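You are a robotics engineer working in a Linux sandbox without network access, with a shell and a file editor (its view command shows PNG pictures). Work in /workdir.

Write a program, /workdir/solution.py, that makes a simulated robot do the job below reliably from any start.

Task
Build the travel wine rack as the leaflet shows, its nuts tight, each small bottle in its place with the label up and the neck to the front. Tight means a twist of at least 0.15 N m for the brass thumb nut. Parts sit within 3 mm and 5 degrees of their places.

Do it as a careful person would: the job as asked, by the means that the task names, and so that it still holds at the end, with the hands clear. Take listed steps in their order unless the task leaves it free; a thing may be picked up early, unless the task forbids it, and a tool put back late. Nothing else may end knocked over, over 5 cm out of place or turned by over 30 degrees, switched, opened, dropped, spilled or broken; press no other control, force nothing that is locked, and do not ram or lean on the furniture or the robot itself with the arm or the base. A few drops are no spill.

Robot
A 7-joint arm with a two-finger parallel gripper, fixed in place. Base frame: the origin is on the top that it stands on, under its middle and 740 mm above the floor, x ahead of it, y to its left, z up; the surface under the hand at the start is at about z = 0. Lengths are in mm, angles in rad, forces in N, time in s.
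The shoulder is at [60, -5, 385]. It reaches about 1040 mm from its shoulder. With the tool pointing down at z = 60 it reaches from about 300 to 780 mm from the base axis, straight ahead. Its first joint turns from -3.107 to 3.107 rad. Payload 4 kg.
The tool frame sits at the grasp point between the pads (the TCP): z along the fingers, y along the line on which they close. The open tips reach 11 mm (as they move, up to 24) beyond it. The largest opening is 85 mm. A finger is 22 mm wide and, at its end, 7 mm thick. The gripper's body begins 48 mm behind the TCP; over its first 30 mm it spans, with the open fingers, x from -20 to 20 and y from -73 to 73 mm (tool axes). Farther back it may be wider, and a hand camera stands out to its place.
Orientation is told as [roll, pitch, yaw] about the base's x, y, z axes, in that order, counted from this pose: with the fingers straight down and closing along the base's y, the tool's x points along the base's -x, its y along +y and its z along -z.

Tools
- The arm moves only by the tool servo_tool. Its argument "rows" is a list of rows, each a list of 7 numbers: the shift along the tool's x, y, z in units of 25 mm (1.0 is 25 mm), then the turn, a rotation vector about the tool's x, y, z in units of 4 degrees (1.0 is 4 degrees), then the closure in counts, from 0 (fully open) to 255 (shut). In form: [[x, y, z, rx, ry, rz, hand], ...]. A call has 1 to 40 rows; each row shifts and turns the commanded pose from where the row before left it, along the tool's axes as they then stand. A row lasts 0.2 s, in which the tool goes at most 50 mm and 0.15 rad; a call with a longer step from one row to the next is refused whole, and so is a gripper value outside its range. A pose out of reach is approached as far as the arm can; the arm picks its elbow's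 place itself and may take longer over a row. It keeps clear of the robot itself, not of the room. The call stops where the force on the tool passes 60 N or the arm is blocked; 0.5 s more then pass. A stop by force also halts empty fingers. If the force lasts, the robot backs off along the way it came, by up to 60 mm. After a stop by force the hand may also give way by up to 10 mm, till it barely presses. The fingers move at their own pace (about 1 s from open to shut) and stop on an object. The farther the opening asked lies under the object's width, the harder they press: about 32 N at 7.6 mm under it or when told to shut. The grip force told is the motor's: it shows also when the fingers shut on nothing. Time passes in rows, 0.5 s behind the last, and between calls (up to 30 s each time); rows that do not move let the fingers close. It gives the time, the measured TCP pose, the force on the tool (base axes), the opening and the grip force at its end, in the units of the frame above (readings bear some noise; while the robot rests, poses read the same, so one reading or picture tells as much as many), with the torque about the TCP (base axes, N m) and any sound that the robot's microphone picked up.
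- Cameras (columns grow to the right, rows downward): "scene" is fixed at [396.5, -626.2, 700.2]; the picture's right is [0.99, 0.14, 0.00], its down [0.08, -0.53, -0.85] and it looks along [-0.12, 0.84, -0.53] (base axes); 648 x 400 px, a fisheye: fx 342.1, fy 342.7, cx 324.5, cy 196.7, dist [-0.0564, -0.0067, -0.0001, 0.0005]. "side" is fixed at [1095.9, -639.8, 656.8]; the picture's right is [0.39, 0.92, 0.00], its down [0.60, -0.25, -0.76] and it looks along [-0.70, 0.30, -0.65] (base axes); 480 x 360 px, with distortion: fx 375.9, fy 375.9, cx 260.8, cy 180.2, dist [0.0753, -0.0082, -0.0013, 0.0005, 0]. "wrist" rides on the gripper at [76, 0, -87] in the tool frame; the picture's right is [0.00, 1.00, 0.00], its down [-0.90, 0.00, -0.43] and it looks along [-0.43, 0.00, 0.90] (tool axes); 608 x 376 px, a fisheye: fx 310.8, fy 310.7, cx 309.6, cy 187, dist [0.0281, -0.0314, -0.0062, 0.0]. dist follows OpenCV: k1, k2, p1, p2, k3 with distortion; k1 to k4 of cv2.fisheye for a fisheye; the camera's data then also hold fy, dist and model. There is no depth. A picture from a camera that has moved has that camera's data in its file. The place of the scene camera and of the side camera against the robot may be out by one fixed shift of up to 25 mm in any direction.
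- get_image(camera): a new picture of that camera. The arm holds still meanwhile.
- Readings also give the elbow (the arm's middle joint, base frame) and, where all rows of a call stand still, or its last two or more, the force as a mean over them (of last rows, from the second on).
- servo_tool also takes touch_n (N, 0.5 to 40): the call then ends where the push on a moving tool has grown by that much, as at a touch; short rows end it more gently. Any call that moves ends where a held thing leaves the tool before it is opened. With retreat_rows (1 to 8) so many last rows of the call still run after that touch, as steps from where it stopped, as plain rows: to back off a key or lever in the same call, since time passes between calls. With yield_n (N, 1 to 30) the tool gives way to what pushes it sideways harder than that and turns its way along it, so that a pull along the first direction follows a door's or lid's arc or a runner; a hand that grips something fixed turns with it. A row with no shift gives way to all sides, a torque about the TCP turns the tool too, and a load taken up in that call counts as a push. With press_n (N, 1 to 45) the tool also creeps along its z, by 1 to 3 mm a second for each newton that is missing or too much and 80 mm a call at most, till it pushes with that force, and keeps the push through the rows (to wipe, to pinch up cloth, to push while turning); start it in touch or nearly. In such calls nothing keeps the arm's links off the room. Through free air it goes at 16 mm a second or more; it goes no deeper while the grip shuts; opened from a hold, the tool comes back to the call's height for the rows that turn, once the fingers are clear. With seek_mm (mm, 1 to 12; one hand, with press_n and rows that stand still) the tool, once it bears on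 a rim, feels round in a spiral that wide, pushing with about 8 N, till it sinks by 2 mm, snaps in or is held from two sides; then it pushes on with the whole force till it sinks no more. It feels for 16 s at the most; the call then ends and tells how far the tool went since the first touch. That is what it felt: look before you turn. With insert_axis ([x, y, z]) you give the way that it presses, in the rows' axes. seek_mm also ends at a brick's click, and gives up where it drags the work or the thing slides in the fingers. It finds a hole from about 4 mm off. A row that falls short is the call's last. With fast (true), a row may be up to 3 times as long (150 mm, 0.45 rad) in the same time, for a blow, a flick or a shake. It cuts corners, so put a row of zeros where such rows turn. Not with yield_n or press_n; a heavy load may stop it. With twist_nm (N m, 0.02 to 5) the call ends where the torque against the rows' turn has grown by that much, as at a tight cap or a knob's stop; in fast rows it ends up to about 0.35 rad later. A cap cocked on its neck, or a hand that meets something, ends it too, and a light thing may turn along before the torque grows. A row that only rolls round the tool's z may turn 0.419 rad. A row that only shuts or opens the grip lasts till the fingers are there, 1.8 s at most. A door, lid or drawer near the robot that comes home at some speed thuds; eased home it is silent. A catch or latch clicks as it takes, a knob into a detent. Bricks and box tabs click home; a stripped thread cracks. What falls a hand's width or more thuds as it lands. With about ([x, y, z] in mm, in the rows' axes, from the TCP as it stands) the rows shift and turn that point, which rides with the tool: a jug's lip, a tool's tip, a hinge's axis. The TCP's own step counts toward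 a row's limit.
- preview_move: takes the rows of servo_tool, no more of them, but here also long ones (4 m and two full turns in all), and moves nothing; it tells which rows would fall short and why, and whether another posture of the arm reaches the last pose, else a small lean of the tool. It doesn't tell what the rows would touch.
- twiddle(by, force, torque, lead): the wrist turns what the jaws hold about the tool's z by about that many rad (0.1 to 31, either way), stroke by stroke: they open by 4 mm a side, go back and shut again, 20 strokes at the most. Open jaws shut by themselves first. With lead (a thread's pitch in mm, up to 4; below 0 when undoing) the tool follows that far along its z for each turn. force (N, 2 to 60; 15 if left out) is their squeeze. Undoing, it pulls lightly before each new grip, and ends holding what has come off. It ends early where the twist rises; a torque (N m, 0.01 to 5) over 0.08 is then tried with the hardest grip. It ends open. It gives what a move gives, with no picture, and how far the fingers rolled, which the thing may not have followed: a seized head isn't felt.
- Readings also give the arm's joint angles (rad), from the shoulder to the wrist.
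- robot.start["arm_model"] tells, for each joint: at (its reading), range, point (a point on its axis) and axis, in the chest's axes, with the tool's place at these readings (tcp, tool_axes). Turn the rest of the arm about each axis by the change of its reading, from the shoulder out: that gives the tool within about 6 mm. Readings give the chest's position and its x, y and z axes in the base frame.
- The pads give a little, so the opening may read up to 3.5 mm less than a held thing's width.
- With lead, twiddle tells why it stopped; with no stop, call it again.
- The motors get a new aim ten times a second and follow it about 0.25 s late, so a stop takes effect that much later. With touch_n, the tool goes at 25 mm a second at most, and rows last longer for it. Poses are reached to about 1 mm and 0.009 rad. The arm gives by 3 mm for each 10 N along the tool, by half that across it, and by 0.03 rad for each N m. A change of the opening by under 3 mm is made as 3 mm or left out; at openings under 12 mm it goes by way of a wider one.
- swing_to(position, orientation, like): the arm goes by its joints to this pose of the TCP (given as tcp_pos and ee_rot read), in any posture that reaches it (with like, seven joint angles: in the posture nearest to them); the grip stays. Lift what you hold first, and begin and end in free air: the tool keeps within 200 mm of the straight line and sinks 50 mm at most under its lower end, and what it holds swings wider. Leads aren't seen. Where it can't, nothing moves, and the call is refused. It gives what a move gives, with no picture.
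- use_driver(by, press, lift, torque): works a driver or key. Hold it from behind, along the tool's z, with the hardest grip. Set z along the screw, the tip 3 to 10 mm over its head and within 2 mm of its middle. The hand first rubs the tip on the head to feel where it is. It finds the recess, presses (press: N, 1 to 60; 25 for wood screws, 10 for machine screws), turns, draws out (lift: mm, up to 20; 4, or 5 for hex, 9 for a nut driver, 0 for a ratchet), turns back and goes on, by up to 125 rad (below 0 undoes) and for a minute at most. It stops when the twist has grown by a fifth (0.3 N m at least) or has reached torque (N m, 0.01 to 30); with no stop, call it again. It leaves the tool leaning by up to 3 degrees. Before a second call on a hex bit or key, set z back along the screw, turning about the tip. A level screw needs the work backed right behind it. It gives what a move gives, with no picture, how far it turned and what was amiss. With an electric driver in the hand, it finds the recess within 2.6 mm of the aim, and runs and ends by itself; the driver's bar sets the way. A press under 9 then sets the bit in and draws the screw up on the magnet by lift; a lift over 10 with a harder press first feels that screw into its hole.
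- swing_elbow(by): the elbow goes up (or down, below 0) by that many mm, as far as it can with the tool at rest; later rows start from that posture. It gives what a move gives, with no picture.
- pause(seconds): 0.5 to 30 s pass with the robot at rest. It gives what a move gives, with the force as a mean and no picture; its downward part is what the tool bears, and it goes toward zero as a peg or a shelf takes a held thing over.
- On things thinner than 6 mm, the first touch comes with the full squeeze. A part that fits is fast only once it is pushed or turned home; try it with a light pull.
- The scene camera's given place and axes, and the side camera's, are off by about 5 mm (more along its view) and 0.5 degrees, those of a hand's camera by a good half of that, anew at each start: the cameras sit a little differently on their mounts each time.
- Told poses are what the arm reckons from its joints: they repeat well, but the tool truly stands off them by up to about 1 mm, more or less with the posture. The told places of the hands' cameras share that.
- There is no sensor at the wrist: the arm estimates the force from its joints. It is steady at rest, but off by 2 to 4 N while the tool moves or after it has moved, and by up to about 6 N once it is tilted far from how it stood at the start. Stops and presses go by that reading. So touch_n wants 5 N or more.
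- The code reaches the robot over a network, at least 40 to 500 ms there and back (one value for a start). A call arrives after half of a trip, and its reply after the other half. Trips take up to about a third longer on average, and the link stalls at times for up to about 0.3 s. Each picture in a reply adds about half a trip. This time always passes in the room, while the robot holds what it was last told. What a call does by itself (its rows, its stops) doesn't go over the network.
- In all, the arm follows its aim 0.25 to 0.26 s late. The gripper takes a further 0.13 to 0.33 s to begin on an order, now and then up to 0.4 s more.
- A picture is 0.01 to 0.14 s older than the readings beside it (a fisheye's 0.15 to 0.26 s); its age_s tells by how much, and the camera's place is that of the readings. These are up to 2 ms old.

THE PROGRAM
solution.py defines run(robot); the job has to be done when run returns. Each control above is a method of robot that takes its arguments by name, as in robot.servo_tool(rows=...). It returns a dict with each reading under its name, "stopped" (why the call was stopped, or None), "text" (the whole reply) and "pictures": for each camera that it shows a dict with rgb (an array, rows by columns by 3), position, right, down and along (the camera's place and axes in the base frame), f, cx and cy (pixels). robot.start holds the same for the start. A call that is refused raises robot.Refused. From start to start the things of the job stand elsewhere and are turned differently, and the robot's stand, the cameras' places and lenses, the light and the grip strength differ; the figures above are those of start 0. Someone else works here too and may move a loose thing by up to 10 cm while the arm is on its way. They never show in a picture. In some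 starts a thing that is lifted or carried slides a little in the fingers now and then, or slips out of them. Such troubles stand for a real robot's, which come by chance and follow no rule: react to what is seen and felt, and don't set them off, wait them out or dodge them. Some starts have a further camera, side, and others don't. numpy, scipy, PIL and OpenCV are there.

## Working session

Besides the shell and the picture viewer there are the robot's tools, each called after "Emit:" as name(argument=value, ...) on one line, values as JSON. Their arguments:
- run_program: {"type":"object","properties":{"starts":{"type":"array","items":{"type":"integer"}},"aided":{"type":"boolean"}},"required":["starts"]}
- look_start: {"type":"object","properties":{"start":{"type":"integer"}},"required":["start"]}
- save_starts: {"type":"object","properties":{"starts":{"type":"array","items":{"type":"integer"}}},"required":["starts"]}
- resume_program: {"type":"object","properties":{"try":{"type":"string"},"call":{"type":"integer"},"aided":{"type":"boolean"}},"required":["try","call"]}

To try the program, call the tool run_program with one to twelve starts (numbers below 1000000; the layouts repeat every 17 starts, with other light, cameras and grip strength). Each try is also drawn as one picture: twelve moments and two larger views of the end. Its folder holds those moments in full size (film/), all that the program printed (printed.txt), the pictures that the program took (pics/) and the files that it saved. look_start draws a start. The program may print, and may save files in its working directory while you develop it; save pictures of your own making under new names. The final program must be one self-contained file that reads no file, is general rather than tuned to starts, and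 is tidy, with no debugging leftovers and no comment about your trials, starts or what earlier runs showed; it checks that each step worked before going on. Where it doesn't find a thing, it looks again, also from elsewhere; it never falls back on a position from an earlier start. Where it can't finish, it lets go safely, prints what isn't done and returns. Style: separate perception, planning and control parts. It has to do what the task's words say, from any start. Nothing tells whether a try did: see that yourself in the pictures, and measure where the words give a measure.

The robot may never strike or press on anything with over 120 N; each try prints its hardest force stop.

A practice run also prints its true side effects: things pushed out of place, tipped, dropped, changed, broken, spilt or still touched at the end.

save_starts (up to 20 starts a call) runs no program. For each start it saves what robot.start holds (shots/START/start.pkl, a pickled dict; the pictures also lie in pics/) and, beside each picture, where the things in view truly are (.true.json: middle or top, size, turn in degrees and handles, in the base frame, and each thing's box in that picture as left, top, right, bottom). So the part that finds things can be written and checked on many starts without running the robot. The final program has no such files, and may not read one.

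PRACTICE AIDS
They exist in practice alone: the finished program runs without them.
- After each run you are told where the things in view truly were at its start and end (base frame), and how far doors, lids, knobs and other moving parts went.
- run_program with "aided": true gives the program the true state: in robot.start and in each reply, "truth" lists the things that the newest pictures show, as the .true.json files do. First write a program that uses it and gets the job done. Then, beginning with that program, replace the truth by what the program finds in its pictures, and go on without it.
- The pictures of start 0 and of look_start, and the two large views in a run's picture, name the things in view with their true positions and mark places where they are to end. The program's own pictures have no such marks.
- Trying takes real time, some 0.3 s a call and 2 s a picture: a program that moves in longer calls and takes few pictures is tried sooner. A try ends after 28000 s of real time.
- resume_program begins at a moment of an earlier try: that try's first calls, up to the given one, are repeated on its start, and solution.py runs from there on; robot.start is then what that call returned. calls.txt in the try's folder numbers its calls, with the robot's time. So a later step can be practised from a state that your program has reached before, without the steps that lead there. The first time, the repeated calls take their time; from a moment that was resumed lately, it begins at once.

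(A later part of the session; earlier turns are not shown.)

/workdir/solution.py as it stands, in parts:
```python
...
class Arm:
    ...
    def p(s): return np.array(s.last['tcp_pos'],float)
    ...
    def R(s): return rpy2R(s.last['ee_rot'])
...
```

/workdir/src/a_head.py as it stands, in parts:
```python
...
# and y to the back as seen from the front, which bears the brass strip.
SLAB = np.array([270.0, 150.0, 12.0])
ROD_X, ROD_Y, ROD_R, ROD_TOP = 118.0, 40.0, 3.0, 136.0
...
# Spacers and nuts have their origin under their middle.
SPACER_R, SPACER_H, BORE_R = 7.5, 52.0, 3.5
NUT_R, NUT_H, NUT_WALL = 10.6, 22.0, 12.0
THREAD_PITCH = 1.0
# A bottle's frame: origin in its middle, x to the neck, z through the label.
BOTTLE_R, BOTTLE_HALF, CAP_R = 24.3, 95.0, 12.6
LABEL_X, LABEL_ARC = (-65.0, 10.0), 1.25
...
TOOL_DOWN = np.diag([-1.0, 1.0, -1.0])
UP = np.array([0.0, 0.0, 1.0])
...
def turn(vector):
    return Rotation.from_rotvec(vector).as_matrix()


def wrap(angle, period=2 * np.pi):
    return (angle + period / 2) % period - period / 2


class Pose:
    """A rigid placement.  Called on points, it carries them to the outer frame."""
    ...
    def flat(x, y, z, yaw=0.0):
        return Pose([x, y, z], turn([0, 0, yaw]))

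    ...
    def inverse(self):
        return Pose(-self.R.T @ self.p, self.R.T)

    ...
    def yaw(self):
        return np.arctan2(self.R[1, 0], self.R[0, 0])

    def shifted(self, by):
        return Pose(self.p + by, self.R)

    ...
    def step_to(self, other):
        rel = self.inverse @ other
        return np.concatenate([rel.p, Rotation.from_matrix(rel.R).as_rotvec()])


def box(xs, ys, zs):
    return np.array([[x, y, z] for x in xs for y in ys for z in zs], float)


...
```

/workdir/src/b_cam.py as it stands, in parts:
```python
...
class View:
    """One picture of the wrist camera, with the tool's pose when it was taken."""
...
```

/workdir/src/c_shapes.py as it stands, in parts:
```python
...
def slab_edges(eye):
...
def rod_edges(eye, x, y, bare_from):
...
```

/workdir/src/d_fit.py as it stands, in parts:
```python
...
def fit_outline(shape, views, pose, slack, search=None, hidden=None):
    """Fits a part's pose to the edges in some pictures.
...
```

View /workdir/v/a.png

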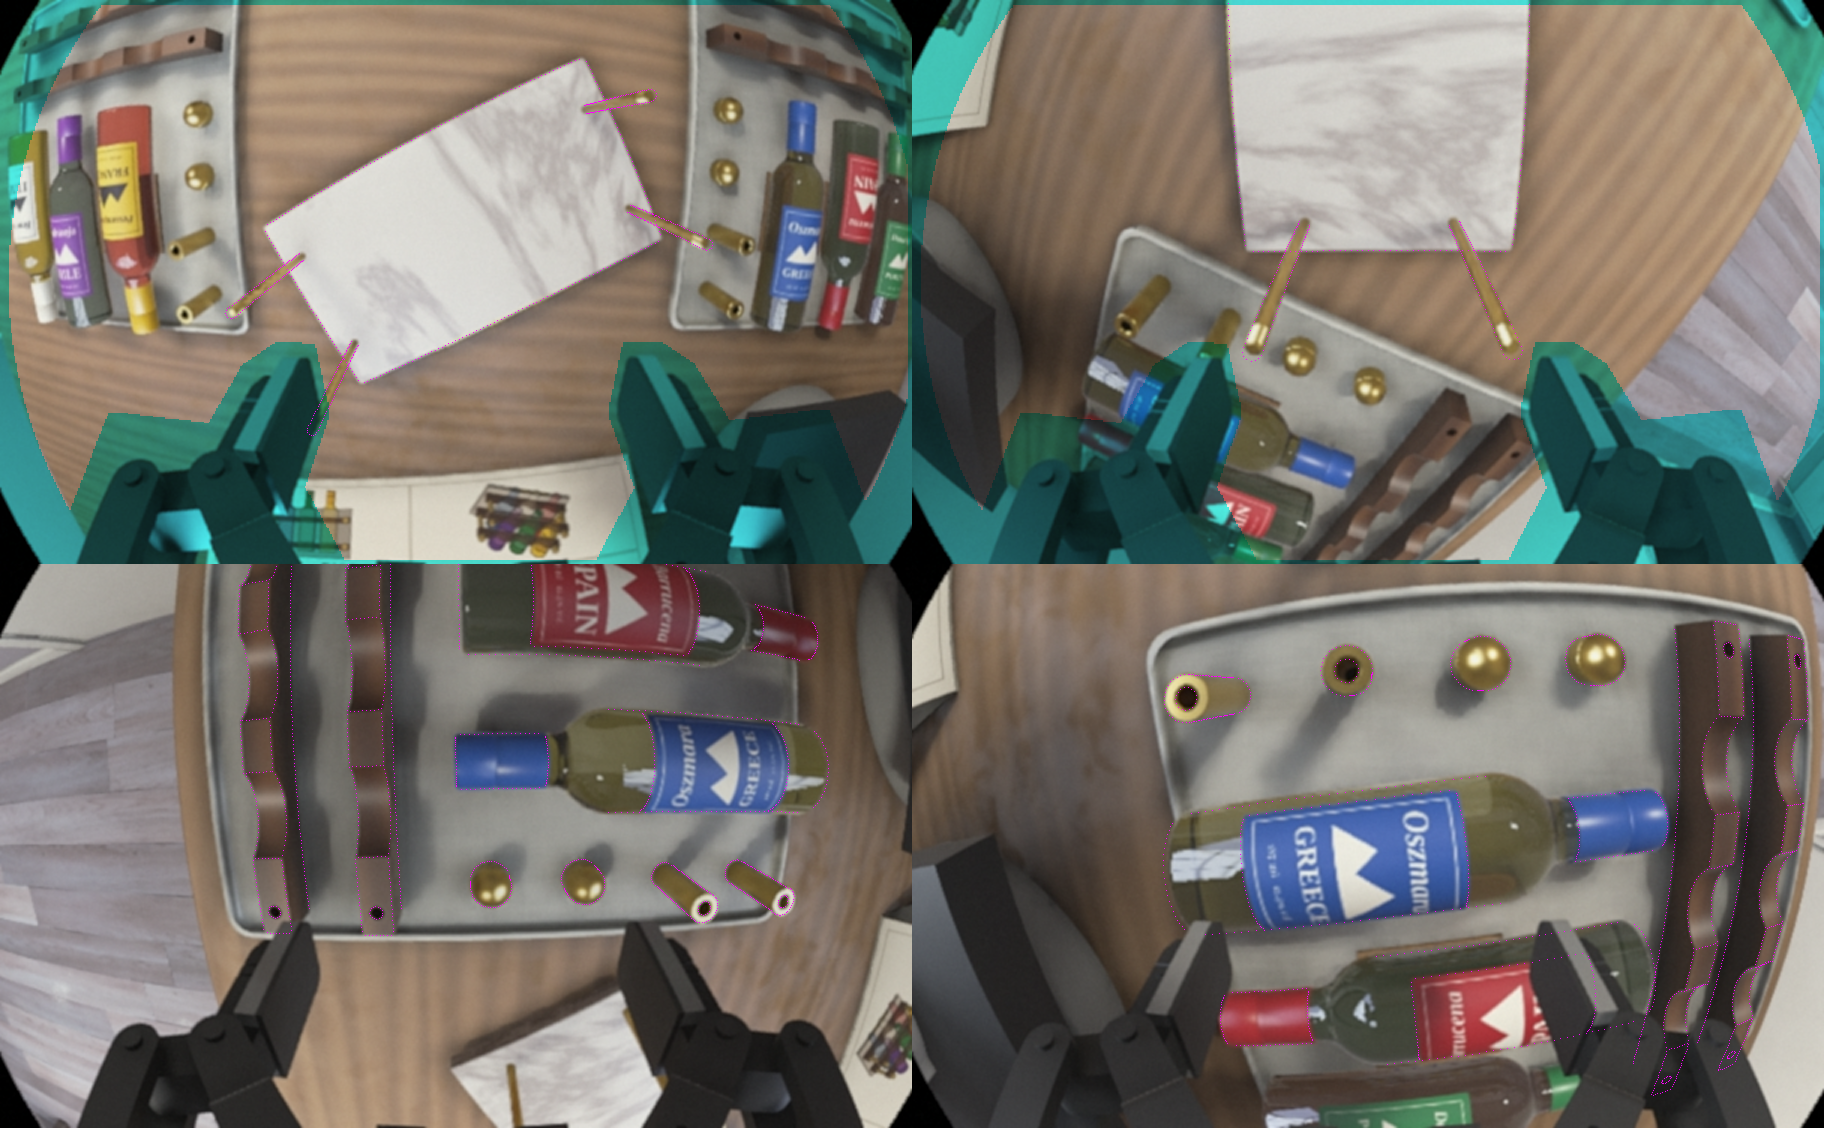

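```bash
cd /workdir; sed -i 's/SLAB = np.array(\[270.0, 150.0, 12.0\])/SLAB = np.array([270.0, 150.0, 15.0])/; s/NUT_R, NUT_H, NUT_WALL = 10.6/NUT_R, NUT_H, NUT_WALL = 10.5/; s/SPACER_R, SPACER_H, BORE_R = 7.5, 52.0, 3.5/SPACER_R, SPACER_H, BORE_R = 7.3, 52.0, 3.7/; s/BOTTLE_R, BOTTLE_HALF, CAP_R = 24.3/BOTTLE_R, BOTTLE_HALF, CAP_R = 24.5/' src/a_head.py
cat > src/m_plan.py <<'E'

# =============================================================================
# Planning: poses of the hand, reach and paths
# =============================================================================
SHOULDER = np.array([60.0, 0.0, 385.0])
WRIST_BACK = 309.5
ARM_LONGEST, ARM_SHORTEST = 722.0, 255.0
CAMERA_AT = np.array([76.0, 0.0, -87.0])
CAMERA_SIGHT = np.array([-0.43, 0.0, 0.903])


def hand(point, yaw, pitch=0.0, roll=0.0):
    """The tool pointing down, then tipped.  Its camera looks along the yaw."""
    return Pose(point, Rotation.from_euler("yxz", [pitch, roll, yaw]).as_matrix() @ TOOL_DOWN)


def azimuth(point):
    return np.arctan2(point[1] - SHOULDER[1], point[0] - SHOULDER[0])


def lean_and_yaw(tool):
    """Splits a tool's orientation into a yaw and the lean that follows it."""
    axis = np.cross(UP, -tool.R[:, 2])
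    size = np.linalg.norm(axis)
    lean = axis * np.arcsin(min(size, 1.0)) / max(size, 1e-9)
    return lean, Pose(R=turn(-lean) @ tool.R @ TOOL_DOWN).yaw


def wrist_roll(tool):
    """About what the last joint reads at this pose, with the elbow upright."""
    return wrap(lean_and_yaw(tool)[1] - azimuth(tool([0, 0, -WRIST_BACK])) - np.pi)


def stretch(tool):
    return np.linalg.norm(tool([0, 0, -WRIST_BACK]) - SHOULDER)


def path(start, goal, roll_now, step):
    """Poses from start to goal, swung round the arm's column and never through
    the end stop of the last joint."""
    (lean0, yaw0), (lean1, yaw1) = lean_and_yaw(start), lean_and_yaw(goal)
    sweep = wrap(azimuth(goal.p) - azimuth(start.p))
    spin = wrap(yaw1 - yaw0)
    if abs(spin) > 0.3:
        spin += 2 * np.pi * np.round((wrist_roll(goal) - roll_now + sweep - spin) / (2 * np.pi))
    ends = [pose.p - SHOULDER for pose in (start, goal)]
    radii = [np.hypot(end[0], end[1]) for end in ends]
    length = np.linalg.norm([radii[1] - radii[0], sweep * max(radii), ends[1][2] - ends[0][2]])
    count = int(max(length / step, np.hypot(spin, np.linalg.norm(lean1 - lean0)) / 0.135)) + 1
    poses = []
    for share in np.arange(1, count + 1) / count:
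        point = start.p + share * (goal.p - start.p)
        if abs(sweep) > 0.25:
            bearing = azimuth(start.p) + share * sweep
            point[:2] = SHOULDER[:2] + np.interp(share, (0, 1), radii) * np.array([np.cos(bearing), np.sin(bearing)])
        poses.append(Pose(point, turn(lean0 + share * (lean1 - lean0)) @ turn([0, 0, yaw0 + share * spin]) @ TOOL_DOWN))
    return poses


def looking_at(point, yaw, distance, pitch=0.0, roll=0.0):
    """The tool pose that has this point in the middle of the wrist picture."""
    tool = hand([0, 0, 0], yaw, pitch, roll)
    return tool.shifted(point - tool(CAMERA_AT + distance * CAMERA_SIGHT))

E
cat > src/p_arm.py <<'E'

# =============================================================================
# Control: the arm
# =============================================================================
OPEN, SHUT = 85.0, 0.0


class Arm:
    """Moves the hand, and keeps track of the pose that the robot was last told."""

    def __init__(self, robot):
        self.robot = robot
        self.mount = np.zeros(6)
        self.closure = 0
        self.dither = np.random.default_rng(0)
        self._note(robot.start)
        self.aim = self.tool

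    def _note(self, reply):
        self.reply = reply
        self.tool = Pose(reply["tcp_pos"], Rotation.from_euler("xyz", reply["ee_rot"]).as_matrix() @ TOOL_DOWN)
        self.opening = reply["gripper_width"]
        self.force = np.array(reply["contact_force"], float)
        self.torque = np.array(reply["wrist_torque"], float)
        self.joints = reply["joint angles"]
        return reply

    def call(self, tool, **arguments):
        """Uses a tool that leaves the hand wherever it sees fit."""
        reply = self._note(getattr(self.robot, tool)(**arguments))
        self.aim = self.tool
        return reply

    def _rows(self, poses):
        rows = []
        for pose in poses:
            step = self.aim.step_to(pose)
            rows.append([*(step[:3] / 25).tolist(), *(step[3:] / np.radians(4)).tolist(), self.closure])
            self.aim = pose
        return rows

    def follow(self, poses, **how):
        """Runs through the poses, one a row; tells why it stopped, if it did."""
        rows = self._rows(poses)
        for first in range(0, len(rows), 40):
            stopped = self._note(self.robot.servo_tool(rows=rows[first:first + 40], **how))["stopped"]
            if stopped:
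                self.aim = self.tool
                return stopped
        return None

    def error(self):
        """Where the tool is against its aim, in the base's axes."""
        return np.append(self.tool.p - self.aim.p, Rotation.from_matrix(self.tool.R @ self.aim.R.T).as_rotvec())

    def _adopt(self, error):
        self.aim = Pose(self.aim.p + error[:3], turn(error[3:]) @ self.aim.R)

    def move(self, *goals, step=45.0, rest=0, **how):
        poses, start, roll = [], self.aim, self.joints[6]
        for goal in goals:
            poses += path(start, goal, roll, step)
            if abs(wrap(lean_and_yaw(goal)[1] - lean_and_yaw(start)[1])) > 0.3:
                roll = wrist_roll(goal)
            start = goal
        return self.follow(poses + [start] * rest, **how)

    def land(self, goal, within=0.25, yaw_within=0.0015, tries=14):
        """Comes to rest on a pose more finely than the motors' least step, by
        leaving it along the axes that are still out and coming back."""
        limits = np.array([within, within, 1.0, 0.005, 0.005, yaw_within])
        least = np.array([0.55, 0.55, 1.0, 0.005, 0.005, 0.005])
        self.move(goal, rest=4)
        for attempt in range(tries):
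            error = self.error()
            out = np.abs(error) > limits * (1 + max(0, attempt - 6) / 8)
            if not out.any():
                break
            self._adopt(error * np.where(np.abs(error) > least, 0.7, 0.2) * out)
            away = out * self.dither.uniform(2, 4, 6) * self.dither.choice([-1, 1], 6)
            detour = Pose(goal.p + [away[0], away[1], abs(away[2])], turn(0.007 * away[3:]) @ goal.R)
            self.follow([detour] * 2 + [goal] * 5)
        return attempt

    def set_opening(self, width):
        self.closure = 255 if width <= 0 else int(np.clip(round((85.3 - width) / 0.335), 0, 255))

    def grip(self, width):
        self.set_opening(width)
        self.follow([self.aim])

    def look(self):
        picture = self.robot.get_image(camera="wrist")["pictures"]["wrist"]
        return View(picture, self.tool, self.opening, self.mount)

    def look_from(self, *goals):
        self.move(*goals, rest=6)
        return self.look()

E
cat > dev/dbg.py <<'E'
np.set_printoptions(precision=2,suppress=True,linewidth=170)
M0=np.array([-1.04,-2.27,-2.11,-5.19e-3,.73e-3,2.37e-3])
def ps(p): return np.concatenate([p.p,np.degrees(Rotation.from_matrix(p.R).as_euler('xyz'))])
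def show(a,tag=''):
    l=a.reply; print(tag,l['t'],l['tcp_pos'],a.error()*[1,1,1,57.3,57.3,57.3],'F',l['contact_force'],'T',l['wrist_torque'],'w',l['gripper_width'],l['grip_force'],l['stopped'],{k:v for k,v in l.items() if k not in ('stopped','text','t','tcp_pos','ee_rot','contact_force','wrist_torque','gripper_width','grip_force','joint angles','elbow','chest position','chest axes','truth','pictures','arm_model') and 'joints allow' not in k})
def base(eye,fr=15): return slab_edges(eye)+[e for x in(-118,118) for y in (-40,40) for e in rod_edges(eye,x,y,fr)]
E
cat > dev/e7.py <<'E'
def inhand(a,v,H):
    f=fit_outline(rail_edges,[v],v.tool@H,[3,1,2,.001,.03,.01],[2,2,0,0,0,0])
    H2=v.tool.inverse@f.pose; print(' inhand',ps(Pose(R=TOOL_DOWN)@H2),round(f.quality,2),f.doubt*[1,1,1,57,57,57]); return H2
def run(robot):
    a=Arm(robot); a.mount=M0
    a.move(hand([300,-300,300],np.radians(29))); print(a.joints)
    a.call('swing_elbow',by=300); print(a.joints,a.reply['text'])
    P=Pose.flat(41,-424,5,.017)
    a.set_opening(36)
    v=a.look_from(hand([41,-424,200],0),hand([61,-424,140],0)); print(a.joints)
    f=fit_outline(rail_edges,[v],P,[3,3,.5,0,0,.03],[5,5,0,0,0,.03]); P=f.pose; print(ps(P),f.quality)
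    G=hand(P([0,0,26]),P.yaw)
    a.move(G.shifted([0,0,40])); print(a.land(G,.3,.003)); show(a,'at')
    H=a.tool.inverse@P; print(ps(Pose(R=TOOL_DOWN)@H)); inhand(a,a.look(),H)
    a.grip(0); show(a,'grip')
    v=a.look_from(G.shifted([0,0,40])); show(a,'lift'); H=inhand(a,v,H)
    B=Pose.flat(359.9,-260.1,0,np.radians(-151.07)); y=B.yaw+np.pi
    a.move(G.shifted([0,0,150]))
    vs=[a.look_from(hand(B([x,0,180]),y)) for x in (110,-110,0)]
    for v in vs: H=inhand(a,v,H)
    hid=lambda v:[(v.tool@H)(box((x,x+65),(-8,8),(0,30))) for x in (-130,-65,0,65)]
    f=fit_outline(base,vs,B,[3,3,1,0,0,.03],[3,3,0,0,0,.01],hid); B=f.pose; print('base',ps(B),f.quality,f.doubt)
    def tool(z,dx=0,dy=0,dyaw=0):
        r=B@Pose.flat(dx,40+dy,z,np.pi+np.radians(dyaw)); t=r@H.inverse
        return hand(t.p,lean_and_yaw(t)[1])
    for d in ((0,0,0),(0.5,0,0),(0,.5,0),(1,0,0),(0,1,0),(0,0,.3),(0,0,.5),(1.5,0,0),(0,1.5,0),(0,2.5,0),(0,0,1)):
        n=a.land(tool(141,*d)); show(a,'== %s land %d'%(d,n))
        a.move(tool(126,*d),step=3,touch_n=5); show(a,'  down'); print('  rail z',(a.tool@H).p[2])
        a.move(Pose(a.aim.p*[1,1,0]+[0,0,tool(141).p[2]],a.aim.R),step=10,rest=5); show(a,'  up'); H=inhand(a,a.look(),H)
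E
cat > b.sh <<'E'
#!/bin/bash
cd /workdir; cat src/[a-z]_*.py "$@" > solution.py; python3 -m py_compile solution.py
E
chmod +x b.sh; ./b.sh dev/dbg.py dev/e7.py
```

```text
(no output)
```

Emit:
run_program(starts=[0], aided=true)

```text
start 0: the program ran to its end; ended at 155 s after 98 calls; force stops 0; side effects: tr rail is still touched; picture: runs/009_start0/film.png
truly, at the start (base frame, mm): marble rack base middle [358.0, -259.0, 68.0], turned -151.0 degrees; small green-labelled bottle middle [-63.0, -290.0, 30.0], turned -179.0 degrees; small red-labelled bottle middle [11.0, -285.0, 30.0], turned 1.0 degrees; small blue-labelled bottle middle [85.0, -288.0, 30.0], turned -179.0 degrees; walnut rail middle [41.0, -424.0, 20.0], turned 1.0 degrees; brass spacer middle [151.0, -216.0, 31.0], turned 1.0 degrees; walnut rail middle [41.0, -478.0, 20.0], turned 1.0 degrees; brass spacer middle [151.0, -266.0, 31.0], turned 1.0 degrees; small white-labelled bottle middle [783.0, -270.0, 30.0], turned 0.0 degrees; small purple-labelled bottle middle [709.0, -274.0, 30.0], turned 180.0 degrees; small yellow-labelled bottle middle [635.0, -270.0, 30.0], turned 0.0 degrees; walnut rail middle [681.0, -409.0, 20.0], turned 0.0 degrees; brass spacer middle [569.0, -202.0, 31.0], turned 0.0 degrees; walnut rail middle [681.0, -463.0, 20.0], turned 0.0 degrees; brass spacer middle [569.0, -252.0, 31.0], turned 0.0 degrees; brass thumb nut middle [152.0, -316.0, 16.0], turned 1.0 degrees
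truly, at the end (base frame, mm): marble rack base middle [358.0, -259.0, 68.0], turned -151.0 degrees; small green-labelled bottle middle [-63.0, -290.0, 30.0], turned -179.0 degrees; small red-labelled bottle middle [11.0, -285.0, 30.0], turned 1.0 degrees; small blue-labelled bottle middle [85.0, -288.0, 30.0], turned -179.0 degrees; walnut rail middle [378.0, -295.0, 158.0], turned 29.0 degrees; brass spacer middle [151.0, -216.0, 31.0], turned 1.0 degrees; walnut rail middle [41.0, -478.0, 20.0], turned 1.0 degrees; brass spacer middle [151.0, -266.0, 31.0], turned 1.0 degrees; small white-labelled bottle middle [783.0, -270.0, 30.0], turned 0.0 degrees; small purple-labelled bottle middle [709.0, -274.0, 30.0], turned 180.0 degrees; small yellow-labelled bottle middle [635.0, -270.0, 30.0], turned 0.0 degrees; walnut rail middle [681.0, -409.0, 20.0], turned 0.0 degrees; brass spacer middle [569.0, -202.0, 31.0], turned 0.0 degrees; walnut rail middle [681.0, -463.0, 20.0], turned 0.0 degrees; brass spacer middle [569.0, -252.0, 31.0], turned 0.0 degrees; brass thumb nut middle [152.0, -316.0, 16.0], turned 1.0 degrees
9 31.9 None {'mean force': [0.39, 0.0, -2.2]}
 inhand [ -0.22  -0.47 -25.49   0.06   0.33   0.19] 0.99 [0.24 0.1  0.24 0.06 0.28 0.08]
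== (0, 1.5, 0) land 1 123.4 [379.3, -296.1, 167.6] [ 0.17 -0.03 -0.44  0.06 -0.1   0.04] F [0.5, 0.3, -2.0] T [0.09, 0.21, -0.06] w 15.9 31.7 None {'mean force': [0.52, 0.24, -2.11]}
  down 124.8 [379.4, -296.0, 161.1] [0. 0. 0. 0. 0. 0.] F [-0.5, -0.3, 0.0] T [0.06, -0.01, 0.17] w 15.9 31.0 stopped in row 4: the force on the tool changed by as much as was asked; the commanded pose now lies on the row's line, as far along as the tool got {'stopped in row 4': "the force on the tool changed by as much as was asked; the commanded pose now lies on the row's line, as far along as the tool got"}
  rail z 135.60961550335207
  up 126.6 [379.1, -296.7, 167.8] [-0.3  -0.7  -0.24  0.    0.    0.  ] F [0.7, -0.8, -2.1] T [0.16, -0.14, -0.02] w 15.9 32.0 None {'mean force': [0.45, -0.65, -2.14]}
 inhand [ -0.4   -0.49 -25.31   0.06   0.34   0.18] 0.98 [0.25 0.1  0.24 0.06 0.28 0.08]
== (0, 2.5, 0) land 2 132.2 [379.7, -296.9, 168.1] [-0.05 -0.05  0.24  0.06 -0.1   0.03] F [-0.1, -0.5, -1.7] T [0.15, -0.01, -0.05] w 15.9 31.7 None {'mean force': [-0.17, -0.37, -1.52]}
  down 133.6 [380.4, -297.0, 162.1] [0. 0. 0. 0. 0. 0.] F [1.2, 0.2, 2.5] T [0.16, 0.43, -0.02] w 15.9 31.7 stopped in row 4: the force on the tool changed by as much as was asked; the commanded pose now lies on the row's line, as far along as the tool got {'stopped in row 4': "the force on the tool changed by as much as was asked; the commanded pose now lies on the row's line, as far along as the tool got"}
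  rail z 136.79303812330767
  up 135.4 [379.9, -296.7, 167.5] [-0.5   0.3  -0.36  0.    0.    0.  ] F [0.4, 0.2, -1.9] T [0.2, 0.14, -0.02] w 15.9 31.9 None {'mean force': [0.48, 0.27, -1.68]}
 inhand [ -0.56  -0.45 -25.39   0.06   0.44   0.19] 0.97 [0.26 0.1  0.25 0.06 0.28 0.08]
== (0, 0, 1) land 7 151.2 [378.8, -294.5, 168.6] [ 0.15  0.14  0.66  0.03 -0.05  0.07] F [1.4, 0.6, -0.9] T [0.25, 0.24, 0.16] w 15.9 32.0 None {'mean force': [1.39, 0.44, -0.91]}
  down 152.9 [379.3, -294.3, 154.3] [ 0.65  0.34  1.36 -0.23  0.4  -0.27] F [0.6, 2.4, 2.6] T [-0.14, 0.33, 0.19] w 15.9 31.4 None {}
  rail z 128.9186431920734
  up 154.9 [379.0, -294.6, 168.1] [ 0.35  0.04  0.16  0.06 -0.1   0.02] F [-0.3, -0.4, -1.8] T [0.32, 0.14, -0.02] w 15.9 31.4 None {'mean force': [-0.44, -0.37, -1.87]}
 inhand [  0.27  -0.3  -25.96   0.05   1.77  -0.11] 0.88 [0.56 0.1  0.46 0.06 0.45 0.09]
```

```bash
cd /workdir; ls; wc -l src/*.py dev/*.py; cat b.sh; cat runs/009_start0/printed.txt | cut -c1-260 | head -120
```

```text
__pycache__
b.sh
dev
mont.py
pics
runs
shots
solution.py
src
start0
v
  110 src/a_head.py
   72 src/b_cam.py
  140 src/c_shapes.py
  124 src/d_fit.py
   64 src/m_plan.py
   99 src/p_arm.py
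   36 dev/ba.py
   38 dev/camt.py
    9 dev/crop.py
    6 dev/dbg.py
   33 dev/dv.py
   19 dev/e1.py
   23 dev/e2.py
   22 dev/e3.py
   29 dev/e4.py
   21 dev/e5.py
   19 dev/e6.py
   29 dev/e7.py
   35 dev/lib0.py
   57 dev/lib1.py
   20 dev/t1.py
 1005 total
#!/bin/bash
cd /workdir; cat src/[a-z]_*.py "$@" > solution.py; python3 -m py_compile solution.py
[-0.384, 0.335, 0.674, 1.887, -0.248, 1.002, -1.473]
[-0.672, 0.3, 0.291, 1.876, -0.103, 0.979, -1.63] t: 3.9
tcp_pos: [300.8, -299.7, 300.6]
ee_rot: [0.0, 0.0, 0.505]
contact_force: [0.0, -0.3, -1.3]
wrist_torque: [0.17, -0.11, 0.26]
gripper_width: 85.3
grip_force: 0.1
joint angles: [-0.672, 0.3, 0.291, 1.876, -0.103, 0.979, -1.63]
elbow: [154.9, -83.1, 786.0]
out of reach, approached as far as the arm can: row 1
chest position: [-0.0, -0.0, 384.9]
chest axes: [[1.0, 0.0, 0.0], [0.0, 1.0, 0.0], [0.0, 0.0, 1.0]]
[-1.335, 0.679, 0.342, 1.932, -0.38, 0.595, -1.218]
[  42.25 -425.02    5.11   -0.      0.      0.78] 1.0
5
at 20.2 [42.3, -425.0, 30.8] [ 0.05  0.02 -0.31 -0.06  0.11  0.14] F [1.5, 0.6, -1.2] T [0.13, 0.33, 0.25] w 36.5 0.1 None {'mean force': [1.46, 0.67, -1.16]}
[  0.     0.   -25.69   0.06  -0.11  -0.14]
 inhand [ -0.25   0.16 -25.19   0.06   0.06  -0.15] 0.9 [0.23 0.05 0.24 0.06 0.36 0.05]
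grip 21.7 [42.3, -424.9, 30.7] [ 0.05  0.12 -0.41 -0.06  0.11  0.14] F [1.1, 0.7, -0.8] T [0.05, 0.16, 0.22] w 15.9 31.6 None {'mean force': [1.47, 0.65, -1.08]}
lift 23.7 [41.9, -425.1, 70.4] [-0.35 -0.08 -0.71 -0.06  0.11  0.14] F [-0.3, -0.4, -1.3] T [0.13, -0.05, -0.04] w 15.9 32.3 None {'mean force': [-0.34, -0.28, -0.97]}
 inhand [ -0.06  -0.17 -25.72   0.06  -0.07   0.08] 0.93 [0.27 0.1  0.26 0.06 0.35 0.09]
 inhand [ -0.21  -0.25 -25.44   0.06  -0.03   0.2 ] 0.96 [0.27 0.09 0.26 0.06 0.29 0.08]
 inhand [ -0.31  -0.56 -25.71   0.06  -0.14   0.19] 0.99 [0.22 0.11 0.22 0.06 0.27 0.09]
 inhand [ -0.07  -0.54 -25.82   0.06  -0.24   0.2 ] 0.9 [0.55 0.1  0.48 0.06 0.46 0.09]
base [ 359.27 -260.2     1.55    0.     -0.   -151.14] 0.8730956618512422 [0.1  0.05 0.29 0.   0.   0.  ]
== (0, 0, 0) land 5 45.5 [378.7, -294.7, 168.7] [ 0.25 -0.05  0.33  0.1   0.05 -0.06] F [0.1, 1.7, -1.4] T [-0.09, -0.01, -0.01] w 15.9 31.8 None {'mean force': [0.06, 1.7, -1.48]}
  down 47.3 [378.9, -294.6, 153.8] [ 0.45  0.05  0.43  0.1   0.05 -0.06] F [0.4, 1.1, 0.8] T [-0.09, -0.01, 0.23] w 15.9 31.4 None {}
  rail z 127.98039696868122
  up 49.2 [378.5, -294.7, 168.0] [ 0.05 -0.05 -0.37  0.1   0.05 -0.06] F [-0.2, -0.5, -1.5] T [0.17, 0.19, -0.18] w 15.9 31.4 None {'mean force': [-0.19, -0.54, -1.34]}
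 inhand [ -0.19  -0.43 -25.42   0.06   0.04   0.16] 0.96 [0.24 0.1  0.23 0.06 0.27 0.09]
== (0.5, 0, 0) land 2 54.9 [378.1, -295.2, 167.8] [ 0.04 -0.21 -0.17  0.1   0.06  0.07] F [-0.2, -0.7, -0.9] T [0.27, 0.15, 0.31] w 15.9 32.1 None {'mean force': [-0.13, -0.97, -0.85]}
  down 56.4 [378.3, -295.2, 152.5] [ 0.24 -0.21 -0.47  0.1   0.06  0.07] F [1.0, -1.1, -0.3] T [0.24, 0.08, 0.29] w 15.9 31.8 None {}
  rail z 127.0763623562358
  up 58.4 [378.1, -295.1, 167.9] [ 0.04 -0.11 -0.07  0.1   0.06  0.07] F [0.7, -1.2, -2.4] T [0.32, 0.17, 0.04] w 15.9 32.3 None {'mean force': [0.6, -1.18, -2.25]}
 inhand [ -0.47  -0.38 -25.65   0.06   0.08   0.23] 0.95 [0.36 0.1  0.33 0.06 0.34 0.09]
== (0, 0.5, 0) land 2 64.0 [379.1, -294.9, 168.6] [0.1  0.2  0.4  0.05 0.16 0.08] F [1.0, -0.9, -1.6] T [0.18, 0.06, 0.27] w 15.9 31.8 None {'mean force': [0.92, -0.89, -1.58]}
  down 65.6 [379.0, -295.2, 153.5] [ 0.   -0.1   0.3   0.05  0.16  0.08] F [0.9, -0.8, -0.6] T [0.21, 0.18, 0.2] w 15.9 31.7 None {}
  rail z 127.8499301314342
  up 67.6 [378.8, -295.2, 168.0] [-0.2  -0.1  -0.2   0.05  0.16  0.08] F [0.2, 0.4, -1.5] T [0.31, -0.12, -0.1] w 15.9 31.9 None {'mean force': [0.25, 0.48, -1.45]}
 inhand [ -0.12  -0.61 -25.61   0.06  -0.01   0.2 ] 0.96 [0.25 0.1  0.25 0.06 0.3  0.08]
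== (1, 0, 0) land 0 69.3 [377.4, -295.1, 168.0] [-0.09 -0.   -0.15  0.05  0.16  0.05] F [0.3, 0.6, -1.4] T [0.17, -0.08, 0.05] w 15.9 31.4 None {'mean force': [0.36, 0.71, -1.42]}
  down 71.0 [377.7, -294.7, 153.3] [0.21 0.4  0.15 0.1  0.05 0.05] F [0.7, 0.1, -0.9] T [0.02, 0.0, 0.34] w 15.9 32.1 None {}
  rail z 127.69366343867607
  up 73.0 [377.9, -295.5, 168.1] [ 0.41 -0.4  -0.05  0.05  0.16  0.05] F [-1.1, -0.4, -2.1] T [0.17, -0.08, 0.15] w 15.9 31.8 None {'mean force': [-1.07, -0.39, -2.09]}
 inhand [ -0.3   -0.42 -25.53   0.06   0.09   0.21] 0.98 [0.23 0.1  0.23 0.06 0.27 0.08]
== (0, 1, 0) land 0 74.7 [379.0, -295.4, 168.1] [-0.06  0.19  0.02  0.05  0.16  0.06] F [-1.1, -0.4, -2.4] T [0.09, -0.11, 0.24] w 15.9 31.8 None {'mean force': [-1.13, -0.41, -2.41]}
  down 76.3 [379.4, -295.6, 160.7] [0. 0. 0. 0. 0. 0.] F [-1.3, -0.2, -1.2] T [0.31, -0.24, 0.34] w 15.9 31.5 stopped in row 5: the force on the tool changed by as much as was asked; the commanded pose now lies on the row's line, as far along as the tool got {
  rail z 135.16635198393308
  up 78.0 [379.0, -295.4, 167.8] [-0.4   0.2  -0.28  0.    0.    0.  ] F [-0.3, 0.1, -2.6] T [0.19, -0.15, -0.06] w 15.9 31.4 None {'mean force': [-0.49, 0.13, -2.44]}
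 inhand [ -0.31  -0.63 -25.63   0.06  -0.06   0.2 ] 0.97 [0.23 0.1  0.23 0.06 0.3  0.09]
== (0, 0, 0.3) land 7 93.5 [378.5, -294.6, 167.7] [-0.05 -0.1  -0.48  0.    0.    0.04] F [-0.6, 1.1, -1.4] T [0.02, 0.05, 0.13] w 15.9 31.7 None {'mean force': [-0.57, 1.22, -1.46]}
  down 95.3 [377.8, -294.5, 152.5] [-0.75 -0.   -0.68  0.06 -0.1  -0.02] F [0.0, -0.2, -0.9] T [0.44, 0.08, 0.22] w 15.9 31.8 None {}
  rail z 126.87156059112895
  up 97.3 [378.3, -294.1, 168.5] [-0.25  0.4   0.32  0.    0.    0.04] F [0.2, -0.6, -2.3] T [0.09, 0.17, -0.04] w 15.9 32.0 None {'mean force': [0.05, -0.38, -2.06]}
 inhand [ -0.52  -0.51 -25.73   0.06   0.15   0.22] 0.97 [0.24 0.09 0.24 0.06 0.29 0.08]
== (0, 0, 0.5) land 2 102.9 [378.5, -294.7, 167.7] [-0.21 -0.15 -0.59  0.03 -0.05  0.08] F [0.4, -0.2, -2.1] T [0.04, 0.32, 0.18] w 15.9 32.1 None {'mean force': [0.26, -0.31, -2.0]}
  down 104.7 [379.0, -294.5, 153.1] [ 0.29  0.05 -0.19  0.03 -0.05 -0.03] F [0.2, 0.0, -0.9] T [0.0, -0.03, 0.3] w 15.9 31.6 None {}
  rail z 127.36523515075389
  up 106.6 [378.3, -294.4, 168.1] [-0.41  0.15 -0.19  0.03 -0.05  0.08] F [1.1, -0.4, -2.4] T [0.13, 0.04, -0.12] w 15.9 32.3 None {'mean force': [1.21, -0.52, -2.3]}
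 inhand [ -0.31  -0.42 -25.65   0.06   0.25   0.07] 0.95 [0.3  0.1  0.28 0.06 0.32 0.08]
== (1.5, 0, 0) land 4 116.2 [377.2, -295.5, 168.2] [-0.02 -0.03 -0.    0.   -0.13 -0.08] F [2.0, -0.9, -1.6] T [0.27, 0.33, -0.07] w 15.9 31.8 None {'mean force': [1.84, -1.03, -1.44]}
  down 117.8 [377.7, -294.8, 153.2] [ 0.48  0.67 -0.    0.03 -0.05  0.03] F [4.5, 2.0, 0.5] T [0.24, 0.39, 0.19] w 15.9 31.7 None {}
  rail z 127.54704771322972
  up 119.7 [376.7, -296.0, 168.1] [-0.52 -0.53 -0.1   0.06 -0.1  -0.08] F [0.4, -0.1, -2.3] T [0.11, 0.19, 0.02] w 15.9 31.9 None {'mean force': [0.39, 0.0, -2.2]}
 inhand [ -0.22  -0.47 -25.49   0.06   0.33   0.19] 0.99 [0.24 0.1  0.24 0.06 0.28 0.08]
== (0, 1.5, 0) land 1 123.4 [379.3, -296.1, 167.6] [ 0.17 -0.03 -0.44  0.06 -0.1   0.04] F [0.5, 0.3, -2.0] T [0.09, 0.21, -0.06] w 15.9 31.7 None {'mean force': [0.52, 0.24, -2.11]}
  down 124.8 [379.4, -296.0, 161.1] [0. 0. 0. 0. 0. 0.] F [-0.5, -0.3, 0.0] T [0.06, -0.01, 0.17] w 15.9 31.0 stopped in row 4: the force on the tool changed by as much as was asked; the commanded pose now lies on the row's line, as far along as the tool got {
  rail z 135.60961550335207
  up 126.6 [379.1, -296.7, 167.8] [-0.3  -0.7  -0.24  0.    0.    0.  ] F [0.7, -0.8, -2.1] T [0.16, -0.14, -0.02] w 15.9 32.0 None {'mean force': [0.45, -0.65, -2.14]}
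 inhand [ -0.4   -0.49 -25.31   0.06   0.34   0.18] 0.98 [0.25 0.1  0.24 0.06 0.28 0.08]
== (0, 2.5, 0) land 2 132.2 [379.7, -296.9, 168.1] [-0.05 -0.05  0.24  0.06 -0.1   0.03] F [-0.1, -0.5, -1.7] T [0.15, -0.01, -0.05] w 15.9 31.7 None {'mean force': [-0.17, -0.37, -1.52]}
  down 133.6 [380.4, -297.0, 162.1] [0. 0. 0. 0. 0. 0.] F [1.2, 0.2, 2.5] T [0.16, 0.43, -0.02] w 15.9 31.7 stopped in row 4: the force on the tool changed by as much as was asked; the commanded pose now lies on the row's line, as far along as the tool got {'s
  rail z 136.79303812330767
  up 135.4 [379.9, -296.7, 167.5] [-0.5   0.3  -0.36  0.    0.    0.  ] F [0.4, 0.2, -1.9] T [0.2, 0.14, -0.02] w 15.9 31.9 None {'mean force': [0.48, 0.27, -1.68]}
 inhand [ -0.56  -0.45 -25.39   0.06   0.44   0.19] 0.97 [0.26 0.1  0.25 0.06 0.28 0.08]
== (0, 0, 1) land 7 151.2 [378.8, -294.5, 168.6] [ 0.15  0.14  0.66  0.03 -0.05  0.07] F [1.4, 0.6, -0.9] T [0.25, 0.24, 0.16] w 15.9 32.0 None {'mean force': [1.39, 0.44, -0.91]}
  down 152.9 [379.3, -294.3, 154.3] [ 0.65  0.34  1.36 -0.23  0.4  -0.27] F [0.6, 2.4, 2.6] T [-0.14, 0.33, 0.19] w 15.9 31.4 None {}
  rail z 128.9186431920734
  up 154.9 [379.0, -294.6, 168.1] [ 0.35  0.04  0.16  0.06 -0.1   0.02] F [-0.3, -0.4, -1.8] T [0.32, 0.14, -0.02] w 15.9 31.4 None {'mean force': [-0.44, -0.37, -1.87]}
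 inhand [  0.27  -0.3  -25.96   0.05   1.77  -0.11] 0.88 [0.56 0.1  0.46 0.06 0.45 0.09]
```

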